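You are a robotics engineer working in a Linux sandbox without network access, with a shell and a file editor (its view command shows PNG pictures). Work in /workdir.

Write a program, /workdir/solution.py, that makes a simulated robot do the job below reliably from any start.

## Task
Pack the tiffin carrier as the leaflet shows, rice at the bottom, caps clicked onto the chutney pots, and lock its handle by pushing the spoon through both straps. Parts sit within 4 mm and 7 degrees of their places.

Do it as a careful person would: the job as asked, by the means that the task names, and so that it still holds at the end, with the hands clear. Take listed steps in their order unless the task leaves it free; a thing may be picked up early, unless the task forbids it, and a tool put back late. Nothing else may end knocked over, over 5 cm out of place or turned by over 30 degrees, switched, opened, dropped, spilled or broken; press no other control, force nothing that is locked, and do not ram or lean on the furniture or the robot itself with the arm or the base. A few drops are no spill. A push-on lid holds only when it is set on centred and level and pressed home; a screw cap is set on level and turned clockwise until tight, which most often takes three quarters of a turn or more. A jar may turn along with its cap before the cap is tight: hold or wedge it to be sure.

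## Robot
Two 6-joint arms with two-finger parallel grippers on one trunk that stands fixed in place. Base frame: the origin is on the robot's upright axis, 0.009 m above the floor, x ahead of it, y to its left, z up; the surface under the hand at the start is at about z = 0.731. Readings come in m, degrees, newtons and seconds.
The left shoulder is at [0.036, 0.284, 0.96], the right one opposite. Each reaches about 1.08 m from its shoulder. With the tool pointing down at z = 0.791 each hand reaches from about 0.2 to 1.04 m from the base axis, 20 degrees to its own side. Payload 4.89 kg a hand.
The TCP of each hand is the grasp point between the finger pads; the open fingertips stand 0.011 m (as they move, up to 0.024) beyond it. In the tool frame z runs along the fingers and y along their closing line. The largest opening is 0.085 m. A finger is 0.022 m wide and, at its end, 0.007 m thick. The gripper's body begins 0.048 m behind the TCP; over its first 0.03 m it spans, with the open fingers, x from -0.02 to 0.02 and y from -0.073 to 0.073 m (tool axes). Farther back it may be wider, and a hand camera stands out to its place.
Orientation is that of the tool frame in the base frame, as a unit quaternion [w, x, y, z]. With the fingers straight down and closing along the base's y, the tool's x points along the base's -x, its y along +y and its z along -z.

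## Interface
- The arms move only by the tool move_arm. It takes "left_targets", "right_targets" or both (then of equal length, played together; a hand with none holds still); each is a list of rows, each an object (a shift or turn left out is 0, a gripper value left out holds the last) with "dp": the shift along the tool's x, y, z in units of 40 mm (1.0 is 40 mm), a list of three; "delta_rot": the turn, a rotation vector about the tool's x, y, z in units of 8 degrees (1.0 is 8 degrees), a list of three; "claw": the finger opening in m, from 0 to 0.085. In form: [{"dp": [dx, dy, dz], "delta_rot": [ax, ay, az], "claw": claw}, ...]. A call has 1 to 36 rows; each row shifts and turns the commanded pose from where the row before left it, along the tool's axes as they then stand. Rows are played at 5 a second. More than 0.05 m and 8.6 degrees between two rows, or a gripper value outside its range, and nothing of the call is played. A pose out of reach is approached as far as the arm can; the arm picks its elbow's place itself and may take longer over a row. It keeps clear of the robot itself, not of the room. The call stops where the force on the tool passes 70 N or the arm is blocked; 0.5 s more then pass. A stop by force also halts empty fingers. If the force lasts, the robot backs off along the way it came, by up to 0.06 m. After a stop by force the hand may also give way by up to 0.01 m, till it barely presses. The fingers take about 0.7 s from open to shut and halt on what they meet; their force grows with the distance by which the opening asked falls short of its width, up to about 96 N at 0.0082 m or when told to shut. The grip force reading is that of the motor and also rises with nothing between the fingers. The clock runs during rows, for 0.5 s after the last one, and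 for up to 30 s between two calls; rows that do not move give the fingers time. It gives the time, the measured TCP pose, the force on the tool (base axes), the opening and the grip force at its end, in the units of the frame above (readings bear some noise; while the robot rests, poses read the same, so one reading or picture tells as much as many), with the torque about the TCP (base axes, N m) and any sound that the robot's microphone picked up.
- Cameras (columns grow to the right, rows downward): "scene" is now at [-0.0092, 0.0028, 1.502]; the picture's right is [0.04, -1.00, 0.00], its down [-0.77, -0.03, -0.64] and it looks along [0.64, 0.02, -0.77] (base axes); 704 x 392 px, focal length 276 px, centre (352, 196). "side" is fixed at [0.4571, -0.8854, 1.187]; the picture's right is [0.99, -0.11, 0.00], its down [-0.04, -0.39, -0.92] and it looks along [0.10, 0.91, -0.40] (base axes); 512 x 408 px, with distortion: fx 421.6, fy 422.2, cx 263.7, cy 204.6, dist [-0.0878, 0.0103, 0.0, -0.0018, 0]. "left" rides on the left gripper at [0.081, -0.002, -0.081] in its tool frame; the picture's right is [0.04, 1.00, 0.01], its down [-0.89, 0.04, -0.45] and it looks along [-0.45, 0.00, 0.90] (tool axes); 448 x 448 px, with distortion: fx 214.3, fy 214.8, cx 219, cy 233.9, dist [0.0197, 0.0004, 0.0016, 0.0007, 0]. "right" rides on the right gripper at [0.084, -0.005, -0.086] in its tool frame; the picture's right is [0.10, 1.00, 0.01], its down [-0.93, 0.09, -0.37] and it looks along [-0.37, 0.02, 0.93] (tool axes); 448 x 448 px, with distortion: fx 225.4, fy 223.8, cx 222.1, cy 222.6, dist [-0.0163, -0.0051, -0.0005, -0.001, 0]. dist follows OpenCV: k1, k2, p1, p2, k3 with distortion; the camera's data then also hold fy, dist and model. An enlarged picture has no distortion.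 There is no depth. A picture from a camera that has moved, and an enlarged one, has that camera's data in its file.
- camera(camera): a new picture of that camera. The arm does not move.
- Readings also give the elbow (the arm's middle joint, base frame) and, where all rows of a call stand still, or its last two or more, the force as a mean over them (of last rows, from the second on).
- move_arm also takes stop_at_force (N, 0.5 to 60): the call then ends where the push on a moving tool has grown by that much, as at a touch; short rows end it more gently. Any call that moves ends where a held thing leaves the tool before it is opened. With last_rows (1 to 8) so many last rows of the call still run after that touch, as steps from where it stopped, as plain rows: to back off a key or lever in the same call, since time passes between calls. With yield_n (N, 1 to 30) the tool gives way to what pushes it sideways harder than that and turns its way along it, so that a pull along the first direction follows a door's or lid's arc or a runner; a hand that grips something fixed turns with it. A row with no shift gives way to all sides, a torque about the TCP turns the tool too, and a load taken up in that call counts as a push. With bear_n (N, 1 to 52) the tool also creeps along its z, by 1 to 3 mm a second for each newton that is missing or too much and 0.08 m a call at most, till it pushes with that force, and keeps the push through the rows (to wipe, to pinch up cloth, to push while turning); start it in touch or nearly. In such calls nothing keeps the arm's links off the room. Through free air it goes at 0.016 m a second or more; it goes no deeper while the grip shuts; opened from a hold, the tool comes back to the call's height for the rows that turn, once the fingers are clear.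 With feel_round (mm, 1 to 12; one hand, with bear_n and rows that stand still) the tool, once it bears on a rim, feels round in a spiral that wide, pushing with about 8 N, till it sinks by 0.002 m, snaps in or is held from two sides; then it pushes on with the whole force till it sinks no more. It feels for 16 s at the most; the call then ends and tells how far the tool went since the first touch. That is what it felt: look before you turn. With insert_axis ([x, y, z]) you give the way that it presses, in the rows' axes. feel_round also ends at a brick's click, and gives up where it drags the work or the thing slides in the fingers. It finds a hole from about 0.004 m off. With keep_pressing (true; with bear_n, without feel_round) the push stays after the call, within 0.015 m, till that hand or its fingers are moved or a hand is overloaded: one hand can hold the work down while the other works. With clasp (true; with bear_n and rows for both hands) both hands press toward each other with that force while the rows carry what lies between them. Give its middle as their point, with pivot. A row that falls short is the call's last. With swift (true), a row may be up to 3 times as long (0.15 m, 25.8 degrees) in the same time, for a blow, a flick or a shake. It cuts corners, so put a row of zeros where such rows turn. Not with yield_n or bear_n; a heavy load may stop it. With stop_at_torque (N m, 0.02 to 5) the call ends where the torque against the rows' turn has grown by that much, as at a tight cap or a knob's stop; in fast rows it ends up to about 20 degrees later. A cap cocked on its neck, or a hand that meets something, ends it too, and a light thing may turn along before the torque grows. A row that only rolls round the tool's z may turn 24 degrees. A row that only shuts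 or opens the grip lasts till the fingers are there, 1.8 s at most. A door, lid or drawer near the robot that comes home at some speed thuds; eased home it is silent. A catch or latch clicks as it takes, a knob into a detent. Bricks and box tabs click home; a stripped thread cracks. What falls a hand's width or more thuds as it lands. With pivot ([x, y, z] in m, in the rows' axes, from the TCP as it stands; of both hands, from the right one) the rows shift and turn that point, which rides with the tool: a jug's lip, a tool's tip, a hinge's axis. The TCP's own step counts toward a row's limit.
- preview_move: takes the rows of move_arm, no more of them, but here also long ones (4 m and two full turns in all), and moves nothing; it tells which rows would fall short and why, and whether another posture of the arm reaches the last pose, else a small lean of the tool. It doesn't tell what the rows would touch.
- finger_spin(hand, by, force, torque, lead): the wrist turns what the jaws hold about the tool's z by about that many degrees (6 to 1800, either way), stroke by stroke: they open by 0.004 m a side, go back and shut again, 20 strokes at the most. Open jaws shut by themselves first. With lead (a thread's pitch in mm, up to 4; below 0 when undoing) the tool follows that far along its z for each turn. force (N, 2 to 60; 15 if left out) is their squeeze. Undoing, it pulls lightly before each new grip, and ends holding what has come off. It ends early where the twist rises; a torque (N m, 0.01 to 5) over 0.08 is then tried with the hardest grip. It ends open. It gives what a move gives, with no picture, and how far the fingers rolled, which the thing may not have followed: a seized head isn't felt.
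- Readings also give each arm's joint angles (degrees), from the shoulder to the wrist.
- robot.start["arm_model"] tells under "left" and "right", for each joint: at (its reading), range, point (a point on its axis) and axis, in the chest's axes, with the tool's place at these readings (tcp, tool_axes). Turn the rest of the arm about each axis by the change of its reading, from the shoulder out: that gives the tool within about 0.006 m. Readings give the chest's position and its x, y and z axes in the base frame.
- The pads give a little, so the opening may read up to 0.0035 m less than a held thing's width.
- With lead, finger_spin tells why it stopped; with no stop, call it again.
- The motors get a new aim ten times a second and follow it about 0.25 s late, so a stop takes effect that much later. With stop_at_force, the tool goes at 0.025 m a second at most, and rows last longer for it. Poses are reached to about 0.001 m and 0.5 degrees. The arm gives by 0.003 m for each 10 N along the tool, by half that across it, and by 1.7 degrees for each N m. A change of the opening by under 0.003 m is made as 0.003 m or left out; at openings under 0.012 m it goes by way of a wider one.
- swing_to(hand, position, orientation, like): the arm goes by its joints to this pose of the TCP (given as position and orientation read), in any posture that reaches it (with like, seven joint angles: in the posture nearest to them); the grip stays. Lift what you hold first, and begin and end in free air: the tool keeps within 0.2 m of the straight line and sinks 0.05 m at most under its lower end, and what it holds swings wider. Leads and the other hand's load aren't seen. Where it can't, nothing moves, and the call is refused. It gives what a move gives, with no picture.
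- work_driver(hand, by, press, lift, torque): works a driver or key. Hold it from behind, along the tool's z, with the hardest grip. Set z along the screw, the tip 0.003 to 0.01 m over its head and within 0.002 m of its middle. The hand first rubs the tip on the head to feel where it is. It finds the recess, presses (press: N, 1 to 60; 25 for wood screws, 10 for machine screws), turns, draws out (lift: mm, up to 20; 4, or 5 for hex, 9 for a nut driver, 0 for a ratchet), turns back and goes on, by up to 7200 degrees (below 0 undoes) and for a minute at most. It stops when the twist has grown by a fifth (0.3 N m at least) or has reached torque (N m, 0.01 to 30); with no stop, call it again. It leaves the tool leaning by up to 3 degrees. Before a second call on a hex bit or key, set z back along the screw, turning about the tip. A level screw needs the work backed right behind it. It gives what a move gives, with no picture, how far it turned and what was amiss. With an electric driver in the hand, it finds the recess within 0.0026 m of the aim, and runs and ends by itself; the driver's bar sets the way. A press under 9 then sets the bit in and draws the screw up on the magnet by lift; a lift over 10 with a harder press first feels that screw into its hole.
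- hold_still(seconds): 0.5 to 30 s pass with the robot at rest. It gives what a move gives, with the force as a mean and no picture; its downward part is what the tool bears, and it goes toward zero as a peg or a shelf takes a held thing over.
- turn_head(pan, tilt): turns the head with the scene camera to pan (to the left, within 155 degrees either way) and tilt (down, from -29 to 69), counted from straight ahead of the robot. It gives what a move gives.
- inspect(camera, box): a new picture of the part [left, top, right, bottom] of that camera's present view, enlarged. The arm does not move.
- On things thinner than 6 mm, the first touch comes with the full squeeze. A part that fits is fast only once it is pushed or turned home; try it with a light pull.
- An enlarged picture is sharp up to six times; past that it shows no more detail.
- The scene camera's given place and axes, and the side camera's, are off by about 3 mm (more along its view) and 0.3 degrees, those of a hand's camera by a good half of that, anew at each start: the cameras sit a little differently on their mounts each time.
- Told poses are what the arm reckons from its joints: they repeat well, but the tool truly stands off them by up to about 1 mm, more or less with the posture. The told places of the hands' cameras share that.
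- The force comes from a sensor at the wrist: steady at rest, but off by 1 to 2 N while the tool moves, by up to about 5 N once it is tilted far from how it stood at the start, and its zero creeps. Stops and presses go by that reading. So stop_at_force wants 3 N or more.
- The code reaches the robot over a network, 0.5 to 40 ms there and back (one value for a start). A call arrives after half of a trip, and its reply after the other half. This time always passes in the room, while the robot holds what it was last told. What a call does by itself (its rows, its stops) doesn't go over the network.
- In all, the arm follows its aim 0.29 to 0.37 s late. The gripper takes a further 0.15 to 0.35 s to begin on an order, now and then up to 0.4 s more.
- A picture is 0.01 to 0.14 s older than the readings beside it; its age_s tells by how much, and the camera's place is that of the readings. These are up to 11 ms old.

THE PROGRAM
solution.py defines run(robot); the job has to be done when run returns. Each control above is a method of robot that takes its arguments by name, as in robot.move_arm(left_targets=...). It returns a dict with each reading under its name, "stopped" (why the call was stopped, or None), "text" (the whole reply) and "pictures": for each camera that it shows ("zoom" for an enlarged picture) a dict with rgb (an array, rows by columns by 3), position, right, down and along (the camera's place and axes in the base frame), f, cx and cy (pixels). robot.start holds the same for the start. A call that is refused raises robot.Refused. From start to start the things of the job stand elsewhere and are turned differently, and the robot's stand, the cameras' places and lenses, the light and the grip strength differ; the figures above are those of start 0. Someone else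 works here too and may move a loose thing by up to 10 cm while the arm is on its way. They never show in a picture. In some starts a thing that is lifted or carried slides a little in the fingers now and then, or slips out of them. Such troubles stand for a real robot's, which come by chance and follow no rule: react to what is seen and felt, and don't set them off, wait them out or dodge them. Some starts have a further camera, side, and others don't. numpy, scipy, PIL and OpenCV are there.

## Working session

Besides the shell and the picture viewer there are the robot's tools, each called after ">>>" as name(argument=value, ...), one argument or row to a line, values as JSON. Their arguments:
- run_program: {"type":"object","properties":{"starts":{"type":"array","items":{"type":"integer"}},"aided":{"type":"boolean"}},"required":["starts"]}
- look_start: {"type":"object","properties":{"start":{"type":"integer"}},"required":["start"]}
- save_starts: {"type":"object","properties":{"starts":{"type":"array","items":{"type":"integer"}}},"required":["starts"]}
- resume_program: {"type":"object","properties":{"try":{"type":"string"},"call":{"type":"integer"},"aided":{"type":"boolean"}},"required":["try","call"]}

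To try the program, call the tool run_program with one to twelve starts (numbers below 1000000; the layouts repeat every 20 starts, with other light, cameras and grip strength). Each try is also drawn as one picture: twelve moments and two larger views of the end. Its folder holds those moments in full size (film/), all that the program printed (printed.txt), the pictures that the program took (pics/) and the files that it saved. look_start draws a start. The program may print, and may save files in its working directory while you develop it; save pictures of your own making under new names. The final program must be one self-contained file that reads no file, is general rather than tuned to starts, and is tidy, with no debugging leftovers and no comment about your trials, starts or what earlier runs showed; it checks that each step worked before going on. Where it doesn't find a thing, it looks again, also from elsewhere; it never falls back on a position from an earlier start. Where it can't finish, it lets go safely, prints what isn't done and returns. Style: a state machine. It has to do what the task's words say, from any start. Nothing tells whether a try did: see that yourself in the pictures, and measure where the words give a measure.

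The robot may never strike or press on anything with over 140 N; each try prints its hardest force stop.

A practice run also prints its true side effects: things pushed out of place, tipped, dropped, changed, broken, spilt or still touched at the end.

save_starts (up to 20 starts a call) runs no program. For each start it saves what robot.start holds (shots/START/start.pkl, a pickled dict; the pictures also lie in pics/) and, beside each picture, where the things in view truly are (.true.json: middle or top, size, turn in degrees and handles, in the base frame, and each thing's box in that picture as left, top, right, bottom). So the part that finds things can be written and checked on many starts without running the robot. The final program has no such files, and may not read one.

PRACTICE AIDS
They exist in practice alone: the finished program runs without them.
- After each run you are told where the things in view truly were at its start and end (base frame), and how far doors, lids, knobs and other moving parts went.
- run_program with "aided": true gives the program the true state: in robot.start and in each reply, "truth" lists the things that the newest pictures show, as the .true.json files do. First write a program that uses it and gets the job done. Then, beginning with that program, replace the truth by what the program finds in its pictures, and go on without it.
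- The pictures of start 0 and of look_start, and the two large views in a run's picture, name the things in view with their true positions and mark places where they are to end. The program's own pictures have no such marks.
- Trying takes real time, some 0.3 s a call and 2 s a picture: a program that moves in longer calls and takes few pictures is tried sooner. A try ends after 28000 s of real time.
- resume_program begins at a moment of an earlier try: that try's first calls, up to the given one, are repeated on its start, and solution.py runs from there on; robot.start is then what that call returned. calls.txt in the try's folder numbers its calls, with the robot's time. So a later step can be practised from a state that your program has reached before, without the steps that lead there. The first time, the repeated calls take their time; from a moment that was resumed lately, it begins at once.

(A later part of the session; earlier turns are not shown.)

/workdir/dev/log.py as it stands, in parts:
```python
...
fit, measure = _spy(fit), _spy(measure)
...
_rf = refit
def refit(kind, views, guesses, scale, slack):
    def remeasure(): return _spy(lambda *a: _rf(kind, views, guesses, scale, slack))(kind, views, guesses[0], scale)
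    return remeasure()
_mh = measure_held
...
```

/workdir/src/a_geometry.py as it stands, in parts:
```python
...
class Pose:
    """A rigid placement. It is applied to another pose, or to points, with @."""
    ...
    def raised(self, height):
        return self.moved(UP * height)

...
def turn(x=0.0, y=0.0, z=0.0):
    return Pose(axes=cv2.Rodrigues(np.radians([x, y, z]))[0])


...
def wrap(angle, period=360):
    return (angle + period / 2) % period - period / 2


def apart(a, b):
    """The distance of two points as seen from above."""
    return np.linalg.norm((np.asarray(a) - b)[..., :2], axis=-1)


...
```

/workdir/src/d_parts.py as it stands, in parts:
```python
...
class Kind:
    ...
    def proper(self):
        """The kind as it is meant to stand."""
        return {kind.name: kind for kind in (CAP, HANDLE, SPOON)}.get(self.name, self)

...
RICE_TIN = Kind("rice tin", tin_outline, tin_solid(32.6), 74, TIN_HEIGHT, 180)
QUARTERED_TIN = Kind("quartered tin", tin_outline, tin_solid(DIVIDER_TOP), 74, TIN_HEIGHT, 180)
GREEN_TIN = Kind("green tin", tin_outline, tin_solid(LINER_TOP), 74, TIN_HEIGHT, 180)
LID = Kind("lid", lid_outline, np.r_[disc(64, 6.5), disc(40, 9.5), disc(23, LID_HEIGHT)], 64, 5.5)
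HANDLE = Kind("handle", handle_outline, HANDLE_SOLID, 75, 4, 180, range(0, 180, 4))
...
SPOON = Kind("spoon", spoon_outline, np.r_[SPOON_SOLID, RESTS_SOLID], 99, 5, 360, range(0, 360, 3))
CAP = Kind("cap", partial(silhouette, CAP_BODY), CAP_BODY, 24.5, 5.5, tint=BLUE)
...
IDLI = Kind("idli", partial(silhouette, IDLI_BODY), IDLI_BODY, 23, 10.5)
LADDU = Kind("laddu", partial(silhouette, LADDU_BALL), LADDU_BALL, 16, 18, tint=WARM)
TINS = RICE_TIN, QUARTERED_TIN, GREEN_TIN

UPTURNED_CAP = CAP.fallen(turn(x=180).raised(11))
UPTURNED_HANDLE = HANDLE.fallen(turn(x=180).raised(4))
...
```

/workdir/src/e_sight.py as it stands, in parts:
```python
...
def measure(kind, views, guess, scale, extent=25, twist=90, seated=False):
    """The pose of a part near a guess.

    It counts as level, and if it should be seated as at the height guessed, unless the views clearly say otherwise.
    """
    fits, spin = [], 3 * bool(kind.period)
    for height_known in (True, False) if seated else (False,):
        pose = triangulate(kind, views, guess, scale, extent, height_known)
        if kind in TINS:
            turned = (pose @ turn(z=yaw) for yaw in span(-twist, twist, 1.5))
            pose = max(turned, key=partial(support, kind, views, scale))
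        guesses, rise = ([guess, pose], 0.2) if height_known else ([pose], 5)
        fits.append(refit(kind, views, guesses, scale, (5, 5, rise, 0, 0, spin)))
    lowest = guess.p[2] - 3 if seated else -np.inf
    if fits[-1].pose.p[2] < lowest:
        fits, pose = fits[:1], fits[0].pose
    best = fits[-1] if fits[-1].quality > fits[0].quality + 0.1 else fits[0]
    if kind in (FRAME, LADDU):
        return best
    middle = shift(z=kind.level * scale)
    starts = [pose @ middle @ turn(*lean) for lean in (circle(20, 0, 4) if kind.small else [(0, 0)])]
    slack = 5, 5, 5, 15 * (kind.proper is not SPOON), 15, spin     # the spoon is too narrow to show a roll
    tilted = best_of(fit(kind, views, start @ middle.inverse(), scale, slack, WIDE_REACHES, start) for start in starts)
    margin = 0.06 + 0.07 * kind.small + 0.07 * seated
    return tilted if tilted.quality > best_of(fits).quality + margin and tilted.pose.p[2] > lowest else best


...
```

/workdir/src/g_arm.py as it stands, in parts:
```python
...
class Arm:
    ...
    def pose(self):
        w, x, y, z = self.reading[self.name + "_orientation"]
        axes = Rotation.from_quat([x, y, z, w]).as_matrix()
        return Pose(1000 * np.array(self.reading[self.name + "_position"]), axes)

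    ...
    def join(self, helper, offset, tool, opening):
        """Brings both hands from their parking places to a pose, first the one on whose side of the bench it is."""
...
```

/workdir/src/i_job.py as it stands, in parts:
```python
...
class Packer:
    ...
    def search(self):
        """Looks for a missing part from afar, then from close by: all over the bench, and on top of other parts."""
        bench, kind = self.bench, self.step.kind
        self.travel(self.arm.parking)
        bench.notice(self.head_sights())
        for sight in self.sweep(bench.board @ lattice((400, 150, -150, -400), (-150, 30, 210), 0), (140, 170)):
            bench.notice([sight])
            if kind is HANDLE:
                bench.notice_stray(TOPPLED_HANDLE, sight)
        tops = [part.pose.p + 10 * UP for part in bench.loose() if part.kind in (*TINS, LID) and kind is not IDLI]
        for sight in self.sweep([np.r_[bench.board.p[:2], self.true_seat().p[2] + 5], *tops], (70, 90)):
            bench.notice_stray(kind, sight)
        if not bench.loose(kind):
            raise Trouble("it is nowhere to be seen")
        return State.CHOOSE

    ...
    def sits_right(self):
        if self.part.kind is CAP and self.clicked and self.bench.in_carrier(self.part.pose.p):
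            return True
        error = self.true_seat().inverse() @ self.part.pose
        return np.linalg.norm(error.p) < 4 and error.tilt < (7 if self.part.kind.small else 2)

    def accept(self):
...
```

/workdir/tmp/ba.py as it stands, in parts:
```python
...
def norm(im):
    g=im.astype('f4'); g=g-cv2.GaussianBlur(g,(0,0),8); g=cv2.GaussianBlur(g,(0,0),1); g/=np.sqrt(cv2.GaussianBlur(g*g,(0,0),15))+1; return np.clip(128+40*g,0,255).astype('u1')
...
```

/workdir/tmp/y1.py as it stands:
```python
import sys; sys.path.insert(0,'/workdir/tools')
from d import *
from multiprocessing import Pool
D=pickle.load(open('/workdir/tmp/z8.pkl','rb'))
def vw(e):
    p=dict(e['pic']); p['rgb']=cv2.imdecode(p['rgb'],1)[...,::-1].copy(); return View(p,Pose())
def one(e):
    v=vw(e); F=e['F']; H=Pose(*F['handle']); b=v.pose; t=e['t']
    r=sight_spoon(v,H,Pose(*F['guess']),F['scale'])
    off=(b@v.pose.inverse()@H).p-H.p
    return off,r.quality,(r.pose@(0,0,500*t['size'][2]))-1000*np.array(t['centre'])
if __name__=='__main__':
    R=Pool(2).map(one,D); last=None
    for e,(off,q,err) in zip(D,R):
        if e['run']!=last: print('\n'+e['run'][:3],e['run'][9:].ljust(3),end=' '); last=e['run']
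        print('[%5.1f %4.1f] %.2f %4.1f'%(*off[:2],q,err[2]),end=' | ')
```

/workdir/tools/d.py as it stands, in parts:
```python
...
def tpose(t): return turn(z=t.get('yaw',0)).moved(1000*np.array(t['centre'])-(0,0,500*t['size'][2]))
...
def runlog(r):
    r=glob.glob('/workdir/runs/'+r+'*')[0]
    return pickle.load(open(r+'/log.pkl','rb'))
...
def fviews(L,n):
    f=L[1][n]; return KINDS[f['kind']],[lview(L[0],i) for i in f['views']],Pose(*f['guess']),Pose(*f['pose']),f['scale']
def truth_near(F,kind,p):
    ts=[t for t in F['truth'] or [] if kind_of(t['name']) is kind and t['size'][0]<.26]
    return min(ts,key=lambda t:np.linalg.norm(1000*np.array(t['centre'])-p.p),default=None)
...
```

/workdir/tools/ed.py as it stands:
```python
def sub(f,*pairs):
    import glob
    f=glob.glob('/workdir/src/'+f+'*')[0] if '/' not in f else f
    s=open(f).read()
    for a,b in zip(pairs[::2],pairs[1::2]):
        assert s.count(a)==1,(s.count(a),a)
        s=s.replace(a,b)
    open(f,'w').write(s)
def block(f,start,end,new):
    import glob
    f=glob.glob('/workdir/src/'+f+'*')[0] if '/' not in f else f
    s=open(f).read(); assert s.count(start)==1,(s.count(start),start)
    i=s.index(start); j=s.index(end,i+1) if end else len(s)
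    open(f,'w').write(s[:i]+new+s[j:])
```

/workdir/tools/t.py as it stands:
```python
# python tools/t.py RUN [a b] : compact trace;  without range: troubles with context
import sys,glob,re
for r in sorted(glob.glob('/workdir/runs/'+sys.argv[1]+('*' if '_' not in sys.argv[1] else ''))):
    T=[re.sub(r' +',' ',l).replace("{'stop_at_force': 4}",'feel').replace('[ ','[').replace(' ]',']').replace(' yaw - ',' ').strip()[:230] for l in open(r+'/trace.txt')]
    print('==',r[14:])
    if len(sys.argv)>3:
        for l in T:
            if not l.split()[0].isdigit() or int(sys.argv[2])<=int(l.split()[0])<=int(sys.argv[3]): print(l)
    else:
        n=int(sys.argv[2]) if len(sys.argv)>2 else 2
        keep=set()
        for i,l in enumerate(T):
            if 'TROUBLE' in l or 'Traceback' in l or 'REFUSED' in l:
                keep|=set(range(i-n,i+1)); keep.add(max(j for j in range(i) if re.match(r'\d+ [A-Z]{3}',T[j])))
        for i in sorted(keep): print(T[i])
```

View /workdir/tmp/a.png

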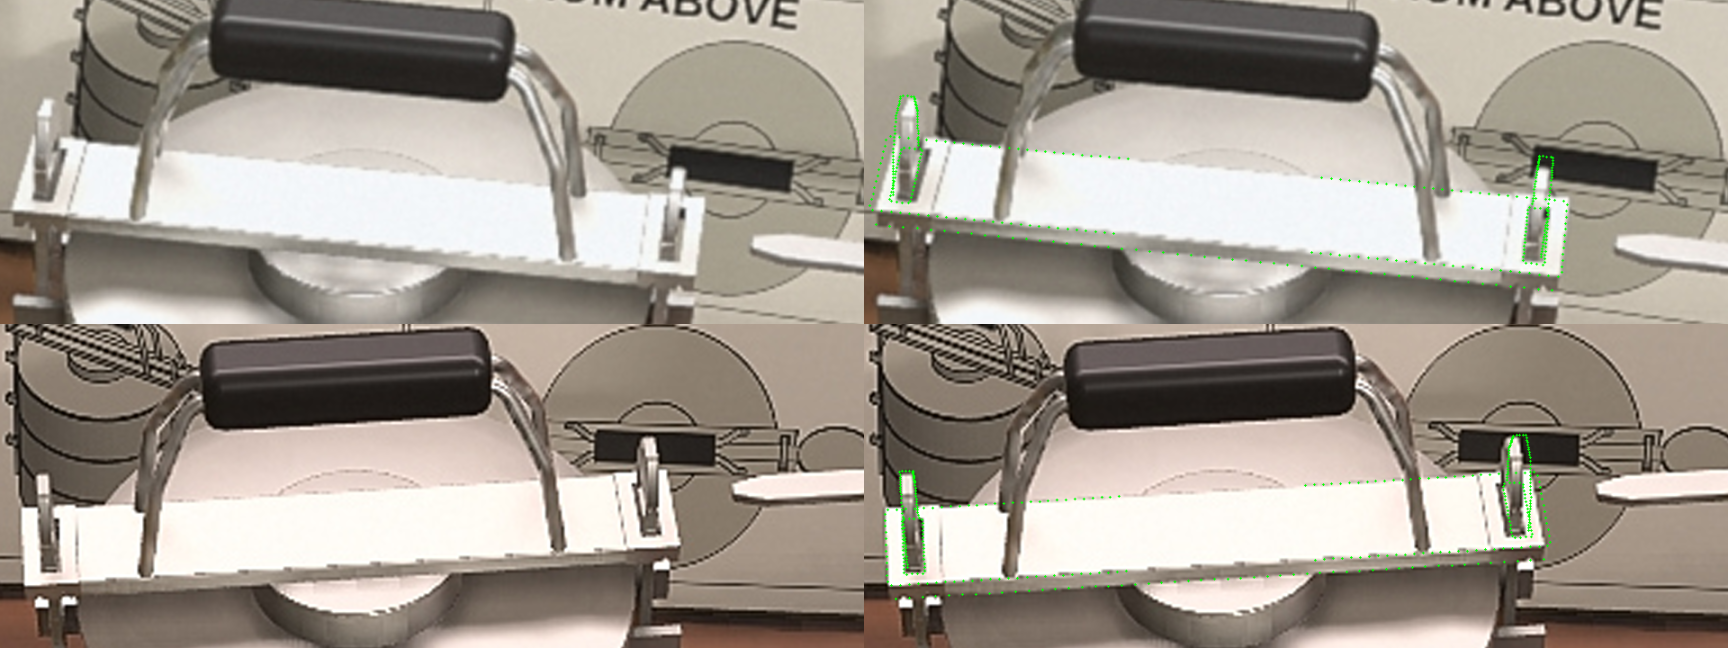

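```bash
cd /workdir && python - <<'E'
import sys; sys.path.insert(0,'/workdir/tmp')
from y1 import *
last=None
for e in D:
    if e['run']==last: continue
    last=e['run']; F=e['F']; H=Pose(*F['handle']); s=F['scale']
    T={}
    for t in F['truth']:
        for k in ('handle','lid','frame','green'):
            if k in t['name'] and t['size'][0]<.26: T[k]=t
    z=lambda k:1000*(T[k]['centre'][2]-T[k]['size'][2]/2) if k in T else np.nan
    print(last[:3],last[9:].ljust(3),'s %.3f'%s,'handle-frame %.1f lid-frame %.1f green %.1f'%tuple((z(k)-z('frame'))/s for k in ('handle','lid','green')),'tilts',[T[k]['tilt'] for k in T],'Herr',(H.p-np.r_[1000*np.array(T['handle']['centre'][:2]),z('handle')]).round(1),'yaw %.1f'%wrap(H.yaw-T['handle']['yaw'],180))
E
```

```text
032 40  s 1.001 handle-frame nan lid-frame nan green nan tilts [0, 0, 0] Herr [ 1.  -0.2  0.6] yaw -0.5
032 41  s 1.048 handle-frame nan lid-frame nan green nan tilts [0, 0, 0] Herr [0.3 0.4 1.2] yaw -0.4
032 45  s 1.025 handle-frame nan lid-frame nan green nan tilts [0, 0, 0] Herr [ 0.4 -0.2  0.4] yaw -0.2
032 46  s 1.029 handle-frame nan lid-frame nan green nan tilts [0, 0, 0] Herr [ 0.1 -0.8  0.6] yaw -0.3
032 47  s 1.069 handle-frame nan lid-frame nan green nan tilts [0, 0, 0] Herr [-0.6 -0.3  0.6] yaw -0.0
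032 48  s 1.011 handle-frame nan lid-frame nan green nan tilts [0, 0, 0] Herr [0.1 0.4 0.5] yaw 0.3
032 49  s 1.069 handle-frame nan lid-frame nan green nan tilts [0, 0, 0] Herr [-1.  -0.9  2.3] yaw -0.6
032 63  s 1.020 handle-frame nan lid-frame nan green nan tilts [0, 0, 0] Herr [-0.3 -1.5  1.5] yaw -0.1
032 64  s 1.030 handle-frame nan lid-frame nan green nan tilts [0, 0, 0] Herr [ 0.6 -0.9  1. ] yaw 0.0
032 69  s 1.069 handle-frame nan lid-frame nan green nan tilts [0, 0, 0] Herr [0.1 0.3 1.4] yaw -0.7
034 60  s 0.997 handle-frame nan lid-frame nan green nan tilts [0, 0, 0] Herr [ 0.3 -0.7  0.3] yaw -0.1
034 61  s 1.045 handle-frame nan lid-frame nan green nan tilts [0, 0, 0] Herr [ 0.4 -0.7 -0.2] yaw -0.2
034 65  s 1.027 handle-frame nan lid-frame nan green nan tilts [0, 0, 0] Herr [ 0.4 -0.3  0.2] yaw 0.4
034 66  s 1.031 handle-frame nan lid-frame nan green nan tilts [0, 0, 0] Herr [ 0.1 -1.3  0.9] yaw -0.4
034 67  s 1.065 handle-frame nan lid-frame nan green nan tilts [0, 0, 0] Herr [-0.4  0.3 -0.2] yaw -0.3
034 68  s 1.015 handle-frame nan lid-frame nan green nan tilts [0, 180, 0] Herr [-0.2  0.3 15.7] yaw 0.1
034 80  s 1.002 handle-frame nan lid-frame nan green nan tilts [0, 0, 0] Herr [-0.1 -0.2  0.8] yaw 0.4
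034 82  s 1.001 handle-frame nan lid-frame nan green nan tilts [0, 0, 0] Herr [ 0.1 -0.7  1.8] yaw -0.6
034 83  s 1.020 handle-frame nan lid-frame nan green nan tilts [0, 0, 0] Herr [ 0.9 -0.6  2. ] yaw -0.3
034 84  s 1.030 handle-frame nan lid-frame nan green nan tilts [0, 0, 0] Herr [-0.4 -0.9  0.9] yaw -0.5
034 86  s 1.031 handle-frame nan lid-frame nan green nan tilts [0, 0, 0] Herr [ 1.  -0.3  0.3] yaw 0.0
034 89  s 1.069 handle-frame nan lid-frame nan green nan tilts [0, 0, 0] Herr [ 0.4 -0.9  1.3] yaw -0.3
035 100 s 0.998 handle-frame nan lid-frame nan green nan tilts [0, 0, 0] Herr [0.7 0.7 1.7] yaw -0.8
035 105 s 1.027 handle-frame nan lid-frame nan green nan tilts [0, 0, 0] Herr [1.1 0.5 1.2] yaw -0.2
035 106 s 1.031 handle-frame nan lid-frame nan green nan tilts [0, 0, 0] Herr [0.9 0.  0.9] yaw -0.4
040 62  s 0.996 handle-frame 150.1 lid-frame 132.6 green 90.4 tilts [0, 0, 0, 0] Herr [-0.8  0.2  0.5] yaw -0.7
041 104 s 1.030 handle-frame nan lid-frame nan green nan tilts [1, 1, 1] Herr [-0.2 -0.7  0.4] yaw -0.0
```

```bash
cd /workdir && grep -n -E "#|^ *[0-9]+ [A-Z_]{3,}|rel tip" runs/041_start104/trace.txt | sed 's/  */ /g' | cut -c1-170 | head -42
```

```text
1: 0 LOOK spoon right
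2: 4 #0 remeasure spoon q 0.78 [483.2 28.9 750.8] d [ 0.3 0.3 -0.1] yaw -92.7 tilt 0.0 | err [-0.8 -0.1 -1.2] yaw 0.3 tilt* 1
3: 4 #1 look spoon q 0.85 [483.3 29.8 751.2] d [-22.9 4.1 -3.2] yaw -92.7 tilt 0.9 | err [-0.7 0.8 -0.8] yaw 0.3 tilt* 1
4: 4 PLAN spoon 
6: 5 TAKE spoon left
7: 11 #2 take FLAT_SPOON q 0.94 [484.4 28.7 752.3] d [ 1.1 -1. 1.2] yaw -92.6 tilt 0.9 | err [ 0.4 -0.2 0.3] yaw 0.4 tilt* 1
11: 16 #3 measure_load FLAT_SPOON q 0.96 [481.1 39.6 800.4] d [ 0.1 0.6 -0. ] yaw -92.5 tilt 1.4 | err [ 0.1 -0.3 0.4] yaw 0.5 tilt* 1
12: 18 HAND_OVER spoon 
13: 23 #4 measure_load FLAT_SPOON q 0.94 [ 535.1 26.4 1057.2] d [ 0.4 -0.3 0.3] yaw -59.7 tilt 25.1 | err [0.5 0.5 0.9] yaw 0.3 tilt* 25
18: 37 #5 measure_load spoon q 0.90 [ 571.8 -34.7 1111.2] d [-0.4 -0.5 0.1] yaw -60.0 tilt 51.8 | err [-0.4 0.4 1.1] yaw -0.0 tilt* 52
19: 37 AIM spoon 
20: 42 #6 measure_load spoon q 0.88 [ 615.8 -67.1 1014.9] d [ 0.3 0.2 -0.1] yaw -95.4 tilt 0.4 | err [ 0.8 -0.1 -0.1] yaw 0.6 tilt* 3
21: 42 #7 remeasure seated handle q 0.58 [695.8 2.3 908.9] d [-0.3 -0.5 -0. ] yaw 84.0 tilt 0.0 
23: 42 THREAD spoon 
24: 45 #8 remeasure spoon q 0.70 [ 675.5 -185.7 905.9] d [-0.1 -1.2 -2.3] yaw -96.1 tilt 1.6 | err [ 0.5 -0.8 -6.1] yaw -0.1 tilt* 3
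25: 45 #9 remeasure spoon q 0.70 [ 675.5 -185.7 905.9] d [-0.1 -1.2 -0.8] yaw -96.1 tilt 1.6 | err [ 0.5 -0.8 -6.1] yaw -0.1 tilt* 3
26: 45 #10 remeasure spoon q 0.70 [ 675.5 -185.7 905.9] d [-0.1 -1.2 -1.3] yaw -96.1 tilt 1.6 | err [ 0.5 -0.8 -6.1] yaw -0.1 tilt* 3
27: 45 #11 remeasure spoon q 0.70 [ 675.5 -185.7 905.9] d [-0.1 -1.2 -1.8] yaw -96.1 tilt 1.6 | err [ 0.5 -0.8 -6.1] yaw -0.1 tilt* 3
28: 45 #12 remeasure spoon q 0.70 [ 675.5 -185.7 905.9] d [-0.1 -1.2 0.2] yaw -96.1 tilt 1.6 | err [ 0.5 -0.8 -6.1] yaw -0.1 tilt* 3
29: 45 #13 remeasure spoon q 0.34 [ 675.4 -186.8 899.9] d [-0.2 -2. -0. ] yaw -96.0 tilt 4.5 | err [ 0.4 -1.6 -12.1] yaw -0.0 tilt* 3
30: 45 #14 measure_spoon spoon q 0.70 [ 675.5 -185.7 905.9] d [-0.1 -1.2 -6.3] yaw -96.1 tilt 1.6 | err [ 0.5 -0.8 -6.1] yaw -0.1 tilt* 3
31: 45 rel tip [-84.6 0.3 -0.2] neck [-241.5 0.4 -4.5]
33: 49 #15 remeasure spoon q 0.68 [ 676.7 -175.5 914. ] d [-0.1 -0.8 0.6] yaw -96.0 tilt 0.2 | err [-0.4 -2.5 -6. ] yaw 0.0 tilt* 4
34: 49 #16 remeasure spoon q 0.68 [ 676.7 -175.5 914. ] d [-0.1 -0.8 1.1] yaw -96.0 tilt 0.2 | err [-0.4 -2.5 -6. ] yaw 0.0 tilt* 4
35: 49 #17 remeasure spoon q 0.67 [ 676.7 -175.5 914. ] d [-0.1 -0.7 -0.4] yaw -96.0 tilt 0.2 | err [-0.3 -2.5 -6. ] yaw 0.0 tilt* 4
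36: 49 #18 remeasure spoon q 0.68 [ 676.7 -175.5 914. ] d [-0.1 -0.8 0. ] yaw -96.0 tilt 0.2 | err [-0.4 -2.5 -6. ] yaw 0.0 tilt* 4
37: 49 #19 remeasure spoon q 0.67 [ 676.7 -175.5 914. ] d [-0.1 -0.7 -0.9] yaw -96.0 tilt 0.2 | err [-0.3 -2.5 -6. ] yaw 0.0 tilt* 4
38: 49 #20 remeasure spoon q 0.67 [ 676.7 -175.5 914. ] d [-0.1 -0.7 -1.4] yaw -96.0 tilt 0.2 | err [-0.3 -2.5 -6. ] yaw 0.0 tilt* 4
39: 49 #21 measure_spoon spoon q 0.68 [ 676.7 -175.5 914. ] d [-0.1 -0.8 0.1] yaw -96.0 tilt 0.2 | err [-0.4 -2.5 -6. ] yaw 0.0 tilt* 4
40: 49 rel tip [-74.6 0.4 5.1] neck [-231.6 0.2 4.9]
42: 53 #22 remeasure spoon q 0.70 [ 676.7 -175.5 914.4] d [-0. -0.1 -0.2] yaw -95.5 tilt 0.1 | err [ 0.7 -2.5 -5.6] yaw 0.5 tilt* 4
43: 53 #23 remeasure spoon q 0.69 [ 676.7 -175.4 914.4] d [ 0. 0. -0.7] yaw -95.5 tilt 0.1 | err [ 0.7 -2.4 -5.6] yaw 0.5 tilt* 4
44: 53 #24 remeasure spoon q 0.69 [ 676.7 -175.4 914.4] d [ 0. 0. -1.2] yaw -95.5 tilt 0.1 | err [ 0.7 -2.4 -5.6] yaw 0.5 tilt* 4
45: 53 #25 remeasure spoon q 0.69 [ 676.7 -175.4 914.4] d [-0. 0. 0.8] yaw -95.5 tilt 0.1 | err [ 0.7 -2.4 -5.6] yaw 0.5 tilt* 4
46: 53 #26 remeasure spoon q 0.70 [ 676.7 -175.5 914.4] d [-0. -0.1 0.3] yaw -95.5 tilt 0.1 | err [ 0.7 -2.5 -5.6] yaw 0.5 tilt* 4
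47: 53 #27 remeasure spoon q 0.70 [ 676.7 -175.5 914.4] d [-0. -0.1 0.3] yaw -95.5 tilt 0.1 | err [ 0.7 -2.5 -5.6] yaw 0.5 tilt* 4
48: 53 #28 measure_spoon spoon q 0.70 [ 676.7 -175.5 914.4] d [-0. -0.1 0.3] yaw -95.5 tilt 0.1 | err [ 0.7 -2.5 -5.6] yaw 0.5 tilt* 4
49: 53 rel tip [-74.5 1.2 5.3] neck [-231.5 -0.3 5.4]
51: 57 #29 remeasure spoon q 0.70 [ 676.9 -175.6 913.3] d [-0. -0. 0.4] yaw -96.0 tilt 0.4 | err [-0.1 -1.7 -5.7] yaw 0.0 tilt* 3
52: 57 #30 remeasure spoon q 0.70 [ 676.9 -175.6 913.3] d [-0. -0. 0.9] yaw -96.0 tilt 0.5 | err [-0.1 -1.7 -5.7] yaw 0.0 tilt* 3
53: 57 #31 remeasure spoon q 0.70 [ 676.9 -175.6 913.3] d [ 0. 0. -0.2] yaw -96.0 tilt 0.4 | err [-0.1 -1.7 -5.7] yaw 0.0 tilt* 3
54: 57 #32 remeasure spoon q 0.70 [ 676.9 -175.6 913.3] d [-0. -0. -0.6] yaw -96.0 tilt 0.4 | err [-0.1 -1.7 -5.7] yaw 0.0 tilt* 3
```

```bash
cd /workdir; sed -i 's/^def refit(kind, views, guesses, scale, slack):\n    def remeasure/X/' dev/log.py && python - <<'E'
import sys; sys.path.insert(0,'/workdir/tools')
from ed import *
sub('/workdir/dev/log.py','''def refit(kind, views, guesses, scale, slack):
''','''def refit(kind, views, guesses, scale, slack):
    if sys._getframe(1).f_code.co_name != "remeasure": return _rf(kind, views, guesses, scale, slack)
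''')
E
cat > tmp/y3.py <<'E'
import sys; sys.path.insert(0,'/workdir/tools')
from d import *
from multiprocessing import Pool
def one(r):
    L=runlog(r); out=[]
    for n,F in enumerate(L[1]):
        if F['who']=='check' and ('tin' in F['kind'] or F['kind']=='lid'):
            k,vs,g,p,s=fviews(L,n); t=truth_near(F,k,p)
            f=fit(k.on_any_ground,vs,p,s,(2,2,3,3,3,0),(1.5,1,0.6,0.6),p.raised(k.level*s))
            top=lambda q:q@(0,0,k.level*s)
            out.append('%s %4.1f %4.1f t%.1f (%4.1f %s)'%(F['kind'][0],apart(top(f.pose),top(g)),(top(f.pose)-top(g))[2],f.pose.tilt,tpose(t).p[2]-g.p[2] if t else 99,t and t['tilt']))
    return r[:3]+' '+r[9:].ljust(4)+' | '.join(out)
for l in Pool(2).map(one,[r[14:] for r in sorted(glob.glob('/workdir/runs/03[45]_*'))]): print(l)
E
python tmp/y3.py
```

```text
034 60  r  0.8 -1.0 t0.8 (-1.1 0) | q  1.9 -1.0 t0.8 (-0.4 0) | g  1.2 -0.5 t0.1 ( 0.2 0) | l  0.4  0.4 t0.6 (-0.5 0)
034 61  r  1.2  0.4 t0.3 ( 0.5 0) | q  0.1 -0.4 t0.3 ( 1.2 0) | g  0.9 -0.7 t0.5 (-0.7 0) | l  1.3  0.2 t0.7 (-0.7 0)
034 65  r  1.9 -0.8 t0.2 ( 0.4 0) | q  0.6  0.2 t0.3 ( 1.4 0) | g  0.7 -0.8 t0.3 (-0.5 0) | l  1.1  0.8 t0.1 ( 0.9 0)
034 66  r  2.0 -1.0 t0.1 (-0.4 0) | q  0.5 -0.4 t0.1 ( 0.4 0) | g  3.1 -0.4 t0.3 ( 0.1 0) | l  1.1  0.2 t0.5 (-0.5 0)
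034 67  r  1.4 -0.8 t0.3 (-0.2 0) | q  0.7 -0.2 t0.3 ( 0.9 0) | g  0.5  0.4 t0.1 ( 0.2 0) | l  1.3  0.7 t0.3 ( 0.6 0)
034 68  r  1.8 -1.0 t0.1 (-0.3 0) | q  0.9 -0.4 t0.4 (-0.4 0) | g  2.1 -1.0 t0.2 (-0.2 0)
034 80  r  0.5 -0.8 t0.1 (-1.0 0) | q  0.2 -1.2 t0.1 (-0.4 0) | g  1.9 -0.6 t0.2 ( 0.1 0) | l  0.2 -0.1 t0.0 (-0.7 0)
034 82  r  0.8 -0.2 t0.1 (-0.5 0) | q  0.5 -0.6 t0.1 ( 0.8 0) | g  1.6 -1.0 t0.3 ( 0.8 0) | l  1.2 -0.1 t0.3 (-0.4 0)
034 83  r  1.0 -1.8 t0.6 (-0.9 0) | q  0.6 -0.5 t0.4 ( 0.7 0) | g  1.6 -1.6 t0.3 (-2.0 0) | l  0.3 -0.8 t1.0 (-2.3 0)
034 84  r  1.3 -0.7 t0.2 (-0.4 0) | q  1.1 -0.3 t0.1 ( 0.1 0) | g  0.4  0.0 t0.2 ( 0.2 0) | l  0.7  0.3 t0.5 ( 0.3 0)
034 86  r  1.2 -0.8 t0.1 ( 0.3 0) | q  0.2 -0.4 t0.3 ( 0.3 0) | g  0.2 -0.4 t0.4 ( 0.2 0) | l  0.5  0.6 t0.3 (-0.3 0)
034 89  r  0.6 -0.6 t0.2 (-0.1 0) | q  2.6 -0.6 t0.1 ( 0.5 0) | g  0.3 -0.2 t0.1 (-0.3 0) | l  1.0 -0.6 t0.7 (-0.4 0)
035 100 r  0.9 -0.8 t0.3 (-2.3 0) | q  1.1  1.2 t2.0 ( 2.2 0) | g  1.1  0.7 t0.5 ( 2.1 0) | l  0.1  1.4 t0.2 ( 1.3 0)
035 101 r  0.5 -0.7 t0.1 (-0.4 0) | q  0.4  0.6 t0.3 ( 1.7 0) | g  0.9 -0.5 t0.2 (-0.6 0) | l  0.2  0.2 t0.4 (-1.0 0)
035 102 r  0.2 -1.2 t0.4 (-0.2 0) | q  2.1 -0.2 t0.3 ( 0.5 0) | g  0.5 -0.2 t0.1 ( 1.0 0) | l  0.9  0.4 t0.5 (-0.4 0)
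035 103 r  1.8 -1.0 t0.1 (-2.0 0) | q  1.8  0.1 t0.4 (-0.8 0) | g  2.0 -0.3 t0.2 (-1.0 0)
035 104 r  0.1 -1.3 t0.2 (-0.8 0) | q  2.2 -0.4 t0.8 (-0.4 0) | g  1.4  0.1 t1.1 ( 0.0 1) | l  0.6 -0.0 t1.4 (-0.4 1)
035 105 r  1.4 -0.7 t0.4 (-0.5 0) | q  1.6 -0.3 t0.6 (-0.2 0) | g  0.2 -0.3 t0.1 (-0.1 0) | l  0.3 -0.1 t0.1 (-0.9 0)
035 106 r  1.7 -0.9 t0.1 (-0.2 0) | q  1.0 -1.6 t0.5 (-1.6 0) | g  0.7 -0.8 t0.5 (-1.1 0) | l  0.6  0.7 t0.3 (-0.7 0)
035 107 r  0.2 -0.8 t0.2 (-1.1 0) | q  4.0 -0.6 t0.7 (-0.2 0) | q  1.8 -0.3 t0.4 (-0.1 0) | g  1.4 -0.7 t0.5 (-1.5 0) | l  1.0 -0.2 t0.4 (-1.1 0)
035 108 r  1.6 -2.0 t1.3 (-0.4 0) | q  0.4 -0.7 t0.3 (-1.0 0) | g  1.1 -0.7 t0.2 ( 1.3 0) | l  0.8  0.5 t0.4 ( 1.0 0)
035 109 r  1.3  0.1 t0.2 (-0.2 0) | q  0.8 -0.2 t0.1 ( 1.5 0) | g  1.2 -1.1 t0.4 (-1.9 0)
```

```bash
cd /workdir && cat > tmp/y3.py <<'E'
import sys; sys.path.insert(0,'/workdir/tools')
from d import *
from multiprocessing import Pool
def one(r):
    L=runlog(r); out=[]
    for n,F in enumerate(L[1]):
        if (F['who']=='check' or F['who']=='remeasure' and n+2<len(L[1]) and L[1][n+2]['who']=='check') and ('tin' in F['kind'] or F['kind']=='lid'):
            k,vs,g,p,s=fviews(L,n); t=truth_near(F,k,p)
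            f=fit(k.on_any_ground,vs,p,s,(2,2,3,3,3,0),(1.5,1,0.6,0.6),p.raised(k.level*s))
            out.append((r,n,F['kind'],F['who'],f.pose.tilt,f.quality-F['quality'],f.quality,t and t['tilt']))
    return out
R=sum(Pool(2).map(one,[r[14:] for r in sorted(glob.glob('/workdir/runs/03[245]_*'))]),[])
print(len(R))
for x in R:
    if x[4]>0.85 or x[7]: print('%s %d %s %s t%.1f gain %.2f q %.2f true %s'%x)
E
python tmp/y3.py
```

```text
260
032_start40 192 lid remeasure t0.9 gain -0.00 q 0.75 true 0
032_start40 194 lid check t0.9 gain -0.00 q 0.75 true 0
034_start83 194 lid remeasure t1.0 gain 0.05 q 0.73 true 0
034_start83 196 lid check t1.0 gain 0.05 q 0.73 true 0
035_start100 26 quartered tin remeasure t2.0 gain 0.05 q 0.58 true 0
035_start100 28 quartered tin check t2.0 gain 0.05 q 0.58 true 0
035_start104 43 green tin remeasure t1.1 gain 0.04 q 0.80 true 1
035_start104 45 green tin check t1.1 gain 0.04 q 0.80 true 1
035_start104 120 lid remeasure t1.4 gain 0.08 q 0.83 true 1
035_start104 122 lid check t1.4 gain 0.08 q 0.83 true 1
035_start108 15 rice tin check t1.3 gain -0.01 q 0.72 true 0
```

```bash
cd /workdir && python - <<'E'
import sys; sys.path.insert(0,'/workdir/tools')
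from ed import *
sub('d_','for kind in (CAP, HANDLE, SPOON)}','for kind in (CAP, LID, HANDLE, SPOON)}',
'''TINS = RICE_TIN, QUARTERED_TIN, GREEN_TIN
''','''TINS = RICE_TIN, QUARTERED_TIN, GREEN_TIN
TIERS = *TINS, LID
''')
sub('e_','''    starts = [pose @ middle @ turn(*lean)''','''    if seated and kind.proper in TIERS:     # one side may ride on the rim below
        riding = fit(kind, views, best.pose, scale, (2, 2, 3, 3, 3), (1.5, 1, 0.6, 0.6), best.pose @ middle)
        best = riding if riding.pose.tilt > 1 and riding.quality > best.quality + 0.025 else best
    starts = [pose @ middle @ turn(*lean)''')
sub('i_','''        return np.linalg.norm(error.p) < 4 and error.tilt < (7 if self.part.kind.small else 2)
''','''        lean = 7 if self.part.kind.small else 1 if self.part.kind in TIERS and self.troubles < 4 else 2
        return np.linalg.norm(error.p) < 4 and error.tilt < lean
''','if part.kind in (*TINS, LID) and kind is not IDLI]','if part.kind in TIERS and kind is not IDLI]')
E
python tools/t.py 042_start102 0 60 | cut -c1-170 | head -24; cat src/h_plan.py
```

```text
== 042_start102
0 LOOK handle right
5 #0 remeasure spoon q 0.05 [468.3 -30.1 772.] d [-0.5 -1.3 1.1] yaw -93.3 tilt 0.0 | err [18.3 -11.1 17.] yaw -0.3 tilt* 0
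5 #1 look spoon q 0.05 [468.3 -30.1 772.] d [18.5 -10. 16.1] yaw -93.3 tilt 0.0 | err [18.3 -11.1 17.] yaw -0.3 tilt* 0
5 #2 remeasure handle q 0.12 [579.4 29.1 761.7] d [-0.3 -0.5 2.2] yaw 84.3 tilt 0.0 | err [98.4 -115.9 17.2] yaw -59.7 tilt* 180
5 #3 look handle q 0.18 [579.2 29.8 763.2] d [-0.9 4.1 17.2] yaw 87.5 tilt 15.4 | err [105.5 -115.8 17.7] yaw -56.5 tilt* 180
5 #4 remeasure laddu q 0.96 [580.2 91.4 744.] d [-0. -0.4 -0.6] yaw 0.0 tilt 0.0 | err [0.2 0.4 -1.] tilt* 0
5 #5 look laddu q 0.96 [580.2 91.4 744.] d [1. 0.6 -0.6] yaw 0.0 tilt 0.0 | err [0.2 0.4 -1.] tilt* 0
5 !! TROUBLE it isn't where it was last seen
5 RECOVER handle
5 SEARCH handle
12 parts 8
12 LOOK handle left
16 #6 remeasure laddu q 0.97 [579.9 90.4 744.1] d [-0.3 -0. 0.1] yaw 0.0 tilt 0.0 | err [-0.1 -0.6 -0.9] tilt* 0
16 #7 look laddu q 0.97 [579.9 90.4 744.1] d [-0.3 -1. 0.1] yaw 0.0 tilt 0.0 | err [-0.1 -0.6 -0.9] tilt* 0
16 #8 remeasure handle q 0.68 [480.5 145.1 794.7] d [-1.2 3.2 4.4] yaw 144.4 tilt 0.0 | err [-0.5 0.1 50.2] yaw 0.4 tilt* 180
16 #9 look handle q 0.68 [480.5 145.1 794.7] d [15.4 19.1 48.8] yaw 144.4 tilt 0.0 | err [-0.5 0.1 50.2] yaw 0.4 tilt* 180
16 !! TROUBLE it isn't where it was last seen
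16 RECOVER handle
16 LOOK handle left
20 #10 remeasure spoon q 0.95 [448.7 -19.9 754.4] d [-0.6 0.1 0.] yaw -92.9 tilt 0.0 | err [-1.3 -0.9 -0.6] yaw 0.1 tilt* 0
20 #11 look spoon q 0.95 [448.7 -19.9 754.4] d [-1.1 0.2 -1.6] yaw -92.9 tilt 0.0 | err [-1.3 -0.9 -0.6] yaw 0.1 tilt* 0
20 #12 remeasure laddu q 0.95 [580.1 90.6 743.8] d [0.2 0.2 -0.3] yaw 0.0 tilt 0.0 | err [0.1 -0.4 -1.2] tilt* 0
20 #13 look laddu q 0.95 [580.1 90.6 743.8] d [0.2 0.2 -0.3] yaw 0.0 tilt 0.0 | err [0.1 -0.4 -1.2] tilt* 0


# ---------------------------------------------------------------------------------------------------- planning

@dataclass
class Hold:
    """How the parts of a kind are gripped and set down."""
    points: list            # the places between the pads, the best first; the fingers close along their y
    width: float
    squeeze: float          # how much less than the width the fingers are told
    bite: float             # how far the fingertips pass the point
    below: float            # how far below the point a corner of a fingertip may reach
    pitches: tuple          # the leans of the hand that will do, the best first
    near: float = 3.0       # how far short of the seat it may come to rest and count as in
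    drop: float = 0.0       # how far above the seat soft food is let go
    play: float = 10.0      # how far the fingers open to let go
    leans: tuple = (0,)     # the leans with which the part may be let go
    rises: tuple = (0, 3)   # how much higher it may be gripped where the fingertips lack room
    dip: float = 0.0        # how far the fingertips feel on for the ground under a flat part

    @property
    def soft(self):
        return self.drop > 0

    @property
    def beyond(self):
        """How far past the seat the hand feels for it."""
        return 0 if self.soft else 8

    def depth(self, pitch, scale):
        """The bite that a lean leaves."""
        lean = np.radians(abs(pitch))
        return min(self.bite * scale, (self.below * scale - 11 * np.sin(lean)) / np.cos(lean))

    def grip(self, point, pitch, scale):
        return point @ down(0, pitch) @ shift(z=self.depth(pitch, scale) - finger_reach(self.width * scale))

    def grips(self, scale):
        """Each (cost, tool pose in the part's frame)."""
        for rise, (rank, point), pitch in product(self.rises, enumerate(self.points), self.pitches):
            shallow = rise + self.bite * scale - self.depth(pitch, scale)
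            cost = 0.15 * shallow + 0.04 * (rank // 2) + 0.004 * abs(pitch - self.pitches[0])
            yield cost, self.grip(point.scaled(scale).raised(rise), pitch, scale)

    def best_grip(self, scale):
        return next(self.grips(scale))[1]

    def opposite_grips(self, grip, scale):
        """Where a second hand, leaning out of the way, can take a tin's rim; in the first hand's frame."""
        point = turn(z=180) @ grip @ down()
        point = point.raised(TIN_HEIGHT * scale - point.p[2])
        return [grip.inverse() @ self.grip(point @ turn(z=yaw), pitch, scale)
                for yaw, pitch in product((0, 180), (36, -36))]


RIM_POINTS = [turn(z=yaw) @ shift(0, y, TIN_HEIGHT) for yaw in (0, 25, -25) for y in (61.3, -61.3)]
STEM_POINTS = [shift(x, 0, 4) @ turn(z=yaw) for x in (15, 0, -15, -30) for yaw in (0, 180)]
STEM_HOLD = Hold(STEM_POINTS, 8.5, 4, 0, 0, (0,), dip=8)
CAP_HOLD = Hold([shift(z=8.5)], 48.8, 2.5, 6, 6, (0, 8, -8, 16, -16), near=2.7, play=3.5)
HOLDS = {
    RICE_TIN: Hold(RIM_POINTS, 3.5, 10, 13.2, 13.2, (0,), near=2.8),
    QUARTERED_TIN: Hold(RIM_POINTS, 3.5, 10, 17, 17, (0,), near=2.8),
    GREEN_TIN: Hold(RIM_POINTS, 3.5, 10, 17, 17, (0,), near=2.8),
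    IDLI: Hold([shift(z=11.5)], 45.9, 1.5, 10, 10, (0, 12, -12, 22, -22),
               near=5, drop=1.5, play=1.6, leans=(0, 12, -12)),
    POT: Hold([shift(z=21)], 43, 2.2, 8, 9.5, (0, 8, -8, 16, -16), near=4.5, play=3.5),
    CAP: CAP_HOLD,
    LADDU: Hold([shift(z=15.5)], 31.5, 0.25, 9, 13, (0, 10, -10, 20, -20, 30, -30),
                near=5, drop=1.5, play=2.85, leans=(0, 10, -10)),
    LID: Hold([shift(z=16)], 47.3, 6, 4.8, 4.8, (0, 8, -8), near=2),
    HANDLE: Hold([shift(10, 0, 48)], 16.8, 9, 9, 20, (45, 55, 35), near=8),
    SPOON: Hold([shift(77.5, 0, 7.3)], 28.6, 29, 9, 14, (52, 46, 40), near=4, rises=(0, 4)),
    UPTURNED_CAP: CAP_HOLD,
    UPTURNED_HANDLE: Hold([shift(z=2)], 24.5, 6, 9, 9, (0,)),
    TOPPLED_HANDLE: Hold([shift(z=18) @ turn(z=yaw) for yaw in (0, 180)], 4.8, 9, 10, 10, (0,)),
    FLAT_SPOON: STEM_HOLD,
    UPTURNED_SPOON: STEM_HOLD,
}


@dataclass
class Step:
    """A line of the leaflet: a part, the earlier step whose part carries it, and its seat on that part."""
    name: str
    kind: Kind
    base: str
    seat: Pose


STEPS = [
    Step("rice tin", RICE_TIN, "frame", shift(z=FRAME_FLOOR)),
    Step("quartered tin", QUARTERED_TIN, "rice tin", shift(z=TIN_PITCH)),
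    *(Step(f"idli {n}", IDLI, "quartered tin", turn(z=135 + 90 * n) @ shift(36.5, 0, TIN_FLOOR)) for n in (1, 2, 3, 4)),
    Step("green tin", GREEN_TIN, "quartered tin", shift(z=TIN_PITCH)),
    *(Step(f"pot {n}", POT, "green tin", shift(0, y, TIN_FLOOR)) for n, y in ((1, -31.5), (2, 31.5))),
    *(Step(f"cap {n}", CAP, f"pot {n}", shift(z=22.2)) for n in (1, 2)),
    *(Step(f"laddu {n}", LADDU, "green tin", shift(x, 0, TIN_FLOOR)) for n, x in ((1, 38.7), (2, -38.7))),
    Step("lid", LID, "green tin", shift(z=TIN_HEIGHT - 3.4)),
    Step("handle", HANDLE, "frame", shift(z=HANDLE_SEAT)),
    Step("spoon", SPOON, "handle", shift(-17, 0, 4.3) @ turn(z=180)),
]


LIFT, OPEN_TO_TAKE, SPOON_STROKE = 45 * UP, 10.0, 166.0
SURROUNDS = {IDLI: DIVIDER_TOP, LADDU: LINER_TOP}   # what the fingertips have to stay above in the tins


@dataclass
class Visit:
    """A way for the hand to a goal: freely from the top down to the hover, by feel from there on."""
    cost: float
    goal: Pose
    way: np.ndarray         # from the goal to the hover
    rest: Pose = None       # where the part then is
    top: Pose = None
    helpers: dict = None    # the arm that goes along

    @property
    def hover(self):
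        return self.goal.moved(self.way)


def cheapest(choices):
    return min((choice for choice in choices if choice and choice.cost < np.inf), key=attrgetter("cost"), default=None)


def aloft(arm, bench, tool, load=None):
    """The pose raised until hand and load are at the safe height, with room for the load to sag.

    Where the reach is short, that room is given up and the hand leans towards the shoulder.
    """
    load = np.zeros((1, 3)) if load is None else load
    low = min(lowest_point(tool, 10), (tool @ load)[:, 2].min())
    axis = unit(np.cross(UP, arm.shoulder - tool.p))
    for lean, sag in [(0, 8), (0, 4)] + [(lean, lean) for lean in range(0, 16, 3)]:
        dip = np.linalg.norm(load, axis=1).max() * np.sin(np.radians(sag))
        pose = Pose(tool.p, turn(*lean * axis).axes @ tool.axes).raised(max(bench.safe_height + dip - low, 0))
        if arm.reaches(pose):
            break
    return pose


def risk(arm, obstacles, path, opening):
    """A cost that grows as a hand comes near things, and is infinite where it would touch one."""
    gaps = np.min([clearances(obstacles, tool, opening) for pose in path for tool in arm.hands(pose).values()], axis=0)
    return np.inf if gaps.min(initial=20) < 1 else np.exp(-gaps / 4).sum()


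def safest(arm, bench, part, visits, opening, load=None):
    """The visit that costs least once its risk and the wrist's turn are counted in, if any can be made."""
    twist = arm.posture(arm.goal)[1]
    visits = [replace(visit, cost=visit.cost + 0.0004 * abs(arm.posture(visit.goal)[1] - twist), helpers=arm.helpers)
              for visit in visits if arm.reaches(visit.goal) and arm.reaches(visit.hover)]
    obstacles = visits and bench.obstacles(visits[0].goal.p, 350 if arm.helpers else 220, part)
    bounds = [visit.cost + risk(arm, obstacles, [visit.goal], opening) for visit in visits]
    best = None
    for index in np.argsort(bounds):
        if bounds[index] >= (best.cost - 0.01 if best else np.inf):
            break
        visit = visits[index]
        top = aloft(arm, bench, visit.hover, load)
        if arm.reaches(top):
            path = arm.steps(top, visit.hover, 150) + arm.steps(visit.hover, visit.goal, 90)
            best = cheapest([best, replace(visit, cost=visit.cost + risk(arm, obstacles, path, opening), top=top)])
    return best


def ways_in(bench, kind, seat, goal):
    """The ways from a goal to its hover that suit a kind of part."""
    if not bench.in_carrier(seat.p):
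        return [LIFT]
    if kind is SPOON:
        return [seat.axes[:, 0] * SPOON_STROKE * bench.scale]
    if not kind.small:
        return [bench.frame.pose @ (UP * (STRAP_TOP * bench.scale + 8)) - seat.p]
    height = (30 if kind is CAP else 50) * bench.scale
    return [UP * height] + [unit(UP - goal.axes[:, 2]) * height] * (kind is IDLI)


def plan_release(arm, bench, part, seat, grip, kind=None):
    """The safest way to set a part on a seat, given the tool's pose in the part's frame."""
    kind, hold, scale = kind or part.kind, HOLDS[kind or part.kind], bench.scale
    pivot, visits, inside = Pose(3 * UP, grip.axes), [], bench.in_carrier(seat.p)
    floor = scale * (SURROUNDS.get(kind, -np.inf) - TIN_FLOOR) if inside else bench.board.p[2] - seat.p[2]
    for lean in hold.leans:
        leant = pivot @ turn(y=lean) @ pivot.inverse()
        height = max(0.15 * abs(lean) + hold.drop, floor + 2.2 - lowest_point(leant @ grip, hold.width * scale))
        for yaw in range(0, 360, kind.period if (inside or kind is SPOON) and kind.period else 15):
            rest = seat.raised(height) @ turn(z=yaw) @ leant
            visits += [Visit(0.006 * abs(lean) + 0.02 * max(height, 0), rest @ grip, way, rest) for way in ways_in(bench, kind, seat, rest @ grip)]
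    return safest(arm, bench, part, visits, hold.width * scale + hold.play, grip.inverse() @ (scale * kind.solid))


def plan_put_down(arm, bench, part, held):
    """The way to a free spot. If none is clear, the hand stays turned as it is and has to go by feel."""
    spots = bench.free_spots(part)
    for spot in spots:
        if visit := plan_release(arm, bench, part, spot, held.inverse()):
            return visit
    goal = arm.drawn_in(arm.goal.moved(spots[0].p - (arm.goal @ held).p))
    return Visit(0, goal, LIFT, goal @ held, arm.drawn_in(goal.raised(arm.goal.p[2] - goal.p[2])))


MEETING_TURNS = [turn(*lean) @ down(yaw) for angle in (25, 45, 70, 90) for lean in circle(angle, 0, 36)
                 for yaw in range(0, 360, 30)]


def plan_hand_over(arm, bench, part, grip):
    """Where in mid-air the other hand can best take a fallen part from this one, by the grip that its seat needs."""
    kind, scale, other = part.kind.proper, bench.scale, arm.other
    upright, proper_grip = grip.inverse() @ part.kind.lie.scaled(scale), HOLDS[kind].best_grip(scale)
    giver, opening = gripper_points(HOLDS[part.kind].width * scale + 5), HOLDS[kind].width * scale + OPEN_TO_TAKE
    offsets = [upright @ turn(z=yaw) @ proper_grip for yaw in range(0, 360, kind.period or 15)]
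    risks = {offset: risk(other, [giver], [offset, offset @ shift(z=-30)], opening) for offset in offsets}
    place, visits = (arm.parking.p + other.parking.p) / 2 + (110, 0, 0), []
    for offset, meeting in product(sorted(risks, key=risks.get)[:2], MEETING_TURNS):
        tool = meeting.moved(place)
        hands = (arm, tool), (other, tool @ offset)
        if all(hand.side * (pose @ hand.wrist - place)[1] > 60 for hand, pose in hands):
            lowest = min(place[2] - kind.radius * scale, *(hand.lowest(pose) - 30 for hand, pose in hands))
            cost = risks[offset] + 0.03 * sum(hand.strain(pose) for hand, pose in hands)
            visits.append(Visit(cost, tool.raised(bench.safe_height - lowest), LIFT, helpers={other: offset}))
    return cheapest(visits)


def way_to_meeting(arm, tool):
    """The poses on the way to a steep lean: the hand first turns, then leans, then comes forward."""
    back = tool @ shift(z=-90)
    return [down(arm.yaw(tool)).moved(back.p), back]


def alike(tool, other):
    return np.linalg.norm(tool.p - other.p) < 5 and abs(tool.axes[:, 1] @ other.axes[:, 1]) > 0.94


def plan_take(arm, bench, part, seat, helper=None):
    """The safest way to take a part so that it can then be set on a seat. Grasps that failed before cost more."""
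    kind, hold, scale = part.kind, HOLDS[part.kind], bench.scale
    if kind.lie and not plan_release(arm.other, bench, part, seat, HOLDS[kind.proper].best_grip(scale), kind.proper):
        return None
    best, floor, width = None, min(bench.table, bench.solid(part)[:, 2].min()), hold.width * scale
    for cost, grip in hold.grips(scale):
        goals = [part.pose @ turn(z=yaw) @ grip for yaw in range(0, 360, kind.period or 15)]
        visits = [Visit(cost + 0.2 * sum(alike(goal, tried) for tried in part.grasps), goal, LIFT)
                  for goal in goals if lowest_point(goal, width) > floor + 1]
        teams = [arm.helped_by({helper: offset}) for offset in hold.opposite_grips(grip, scale)] if helper else [arm]
        for team in teams if not best or cost < best.cost else ():
            take = safest(team, bench, part, visits, width + OPEN_TO_TAKE, grip.inverse() @ (scale * kind.solid))
            if not take or take is not cheapest([best, take]):
                continue
            release = plan_hand_over(arm, bench, part, grip) if kind.lie else plan_release(team, bench, part, seat, grip)
            if release and team.turns_as_one(take.goal, release.goal):
                best = cheapest([best, replace(take, cost=take.cost + release.cost)])
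    return best


def plan_press(arm, bench, cap):
    """The safest way to bring the shut fingertips, or their lower edge if the hand leans, onto a cap's middle."""
    top = cap.pose.levelled().raised(11 * bench.scale)
    visits = [Visit(0.02 * abs(pitch), top @ down(yaw, pitch) @ shift(11 * np.sign(pitch), 0, -finger_reach(0)), 20 * UP)
              for yaw, pitch in product(range(0, 360, 15), (0, 10, -10))]
    return safest(arm, bench, cap, visits, 0)


SWINGS = sorted(range(-165, 181, 15), key=abs)


def vantages(arm, bench, point, directions, distance=300, yaw=None):
    """Poses from which an arm's camera sees a point, leaning the directions towards the arm as far as need be."""
    inward = unit((arm.parking.p - point) * (1, 1, 0))
    leaflets = [bench.solid(part) for part in bench.parts if part.kind is LEAFLET]
    yaw = arm.yaw(arm.goal) if yaw is None else yaw

    def free(pose):
        return (arm.reaches(pose) and lowest_point(pose, 10) > bench.safe_height
                and clearances(leaflets, pose, WIDE_OPEN).min(initial=20) >= 20)

    for lean in np.arange(0, 1.5, 0.15):
        poses, last = [], yaw
        for direction in np.array(directions):
            pose = next(filter(free, (arm.viewpoint(point, direction + lean * inward, distance + further, last + change)
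                                      for further in (0, 40, 90) for change in SWINGS)), None)
            if not pose:
                break
            poses, last = poses + [pose], arm.yaw(pose)
        else:
            return poses
    raise Trouble(f"the {arm.name} camera can't get a view of that place")
```

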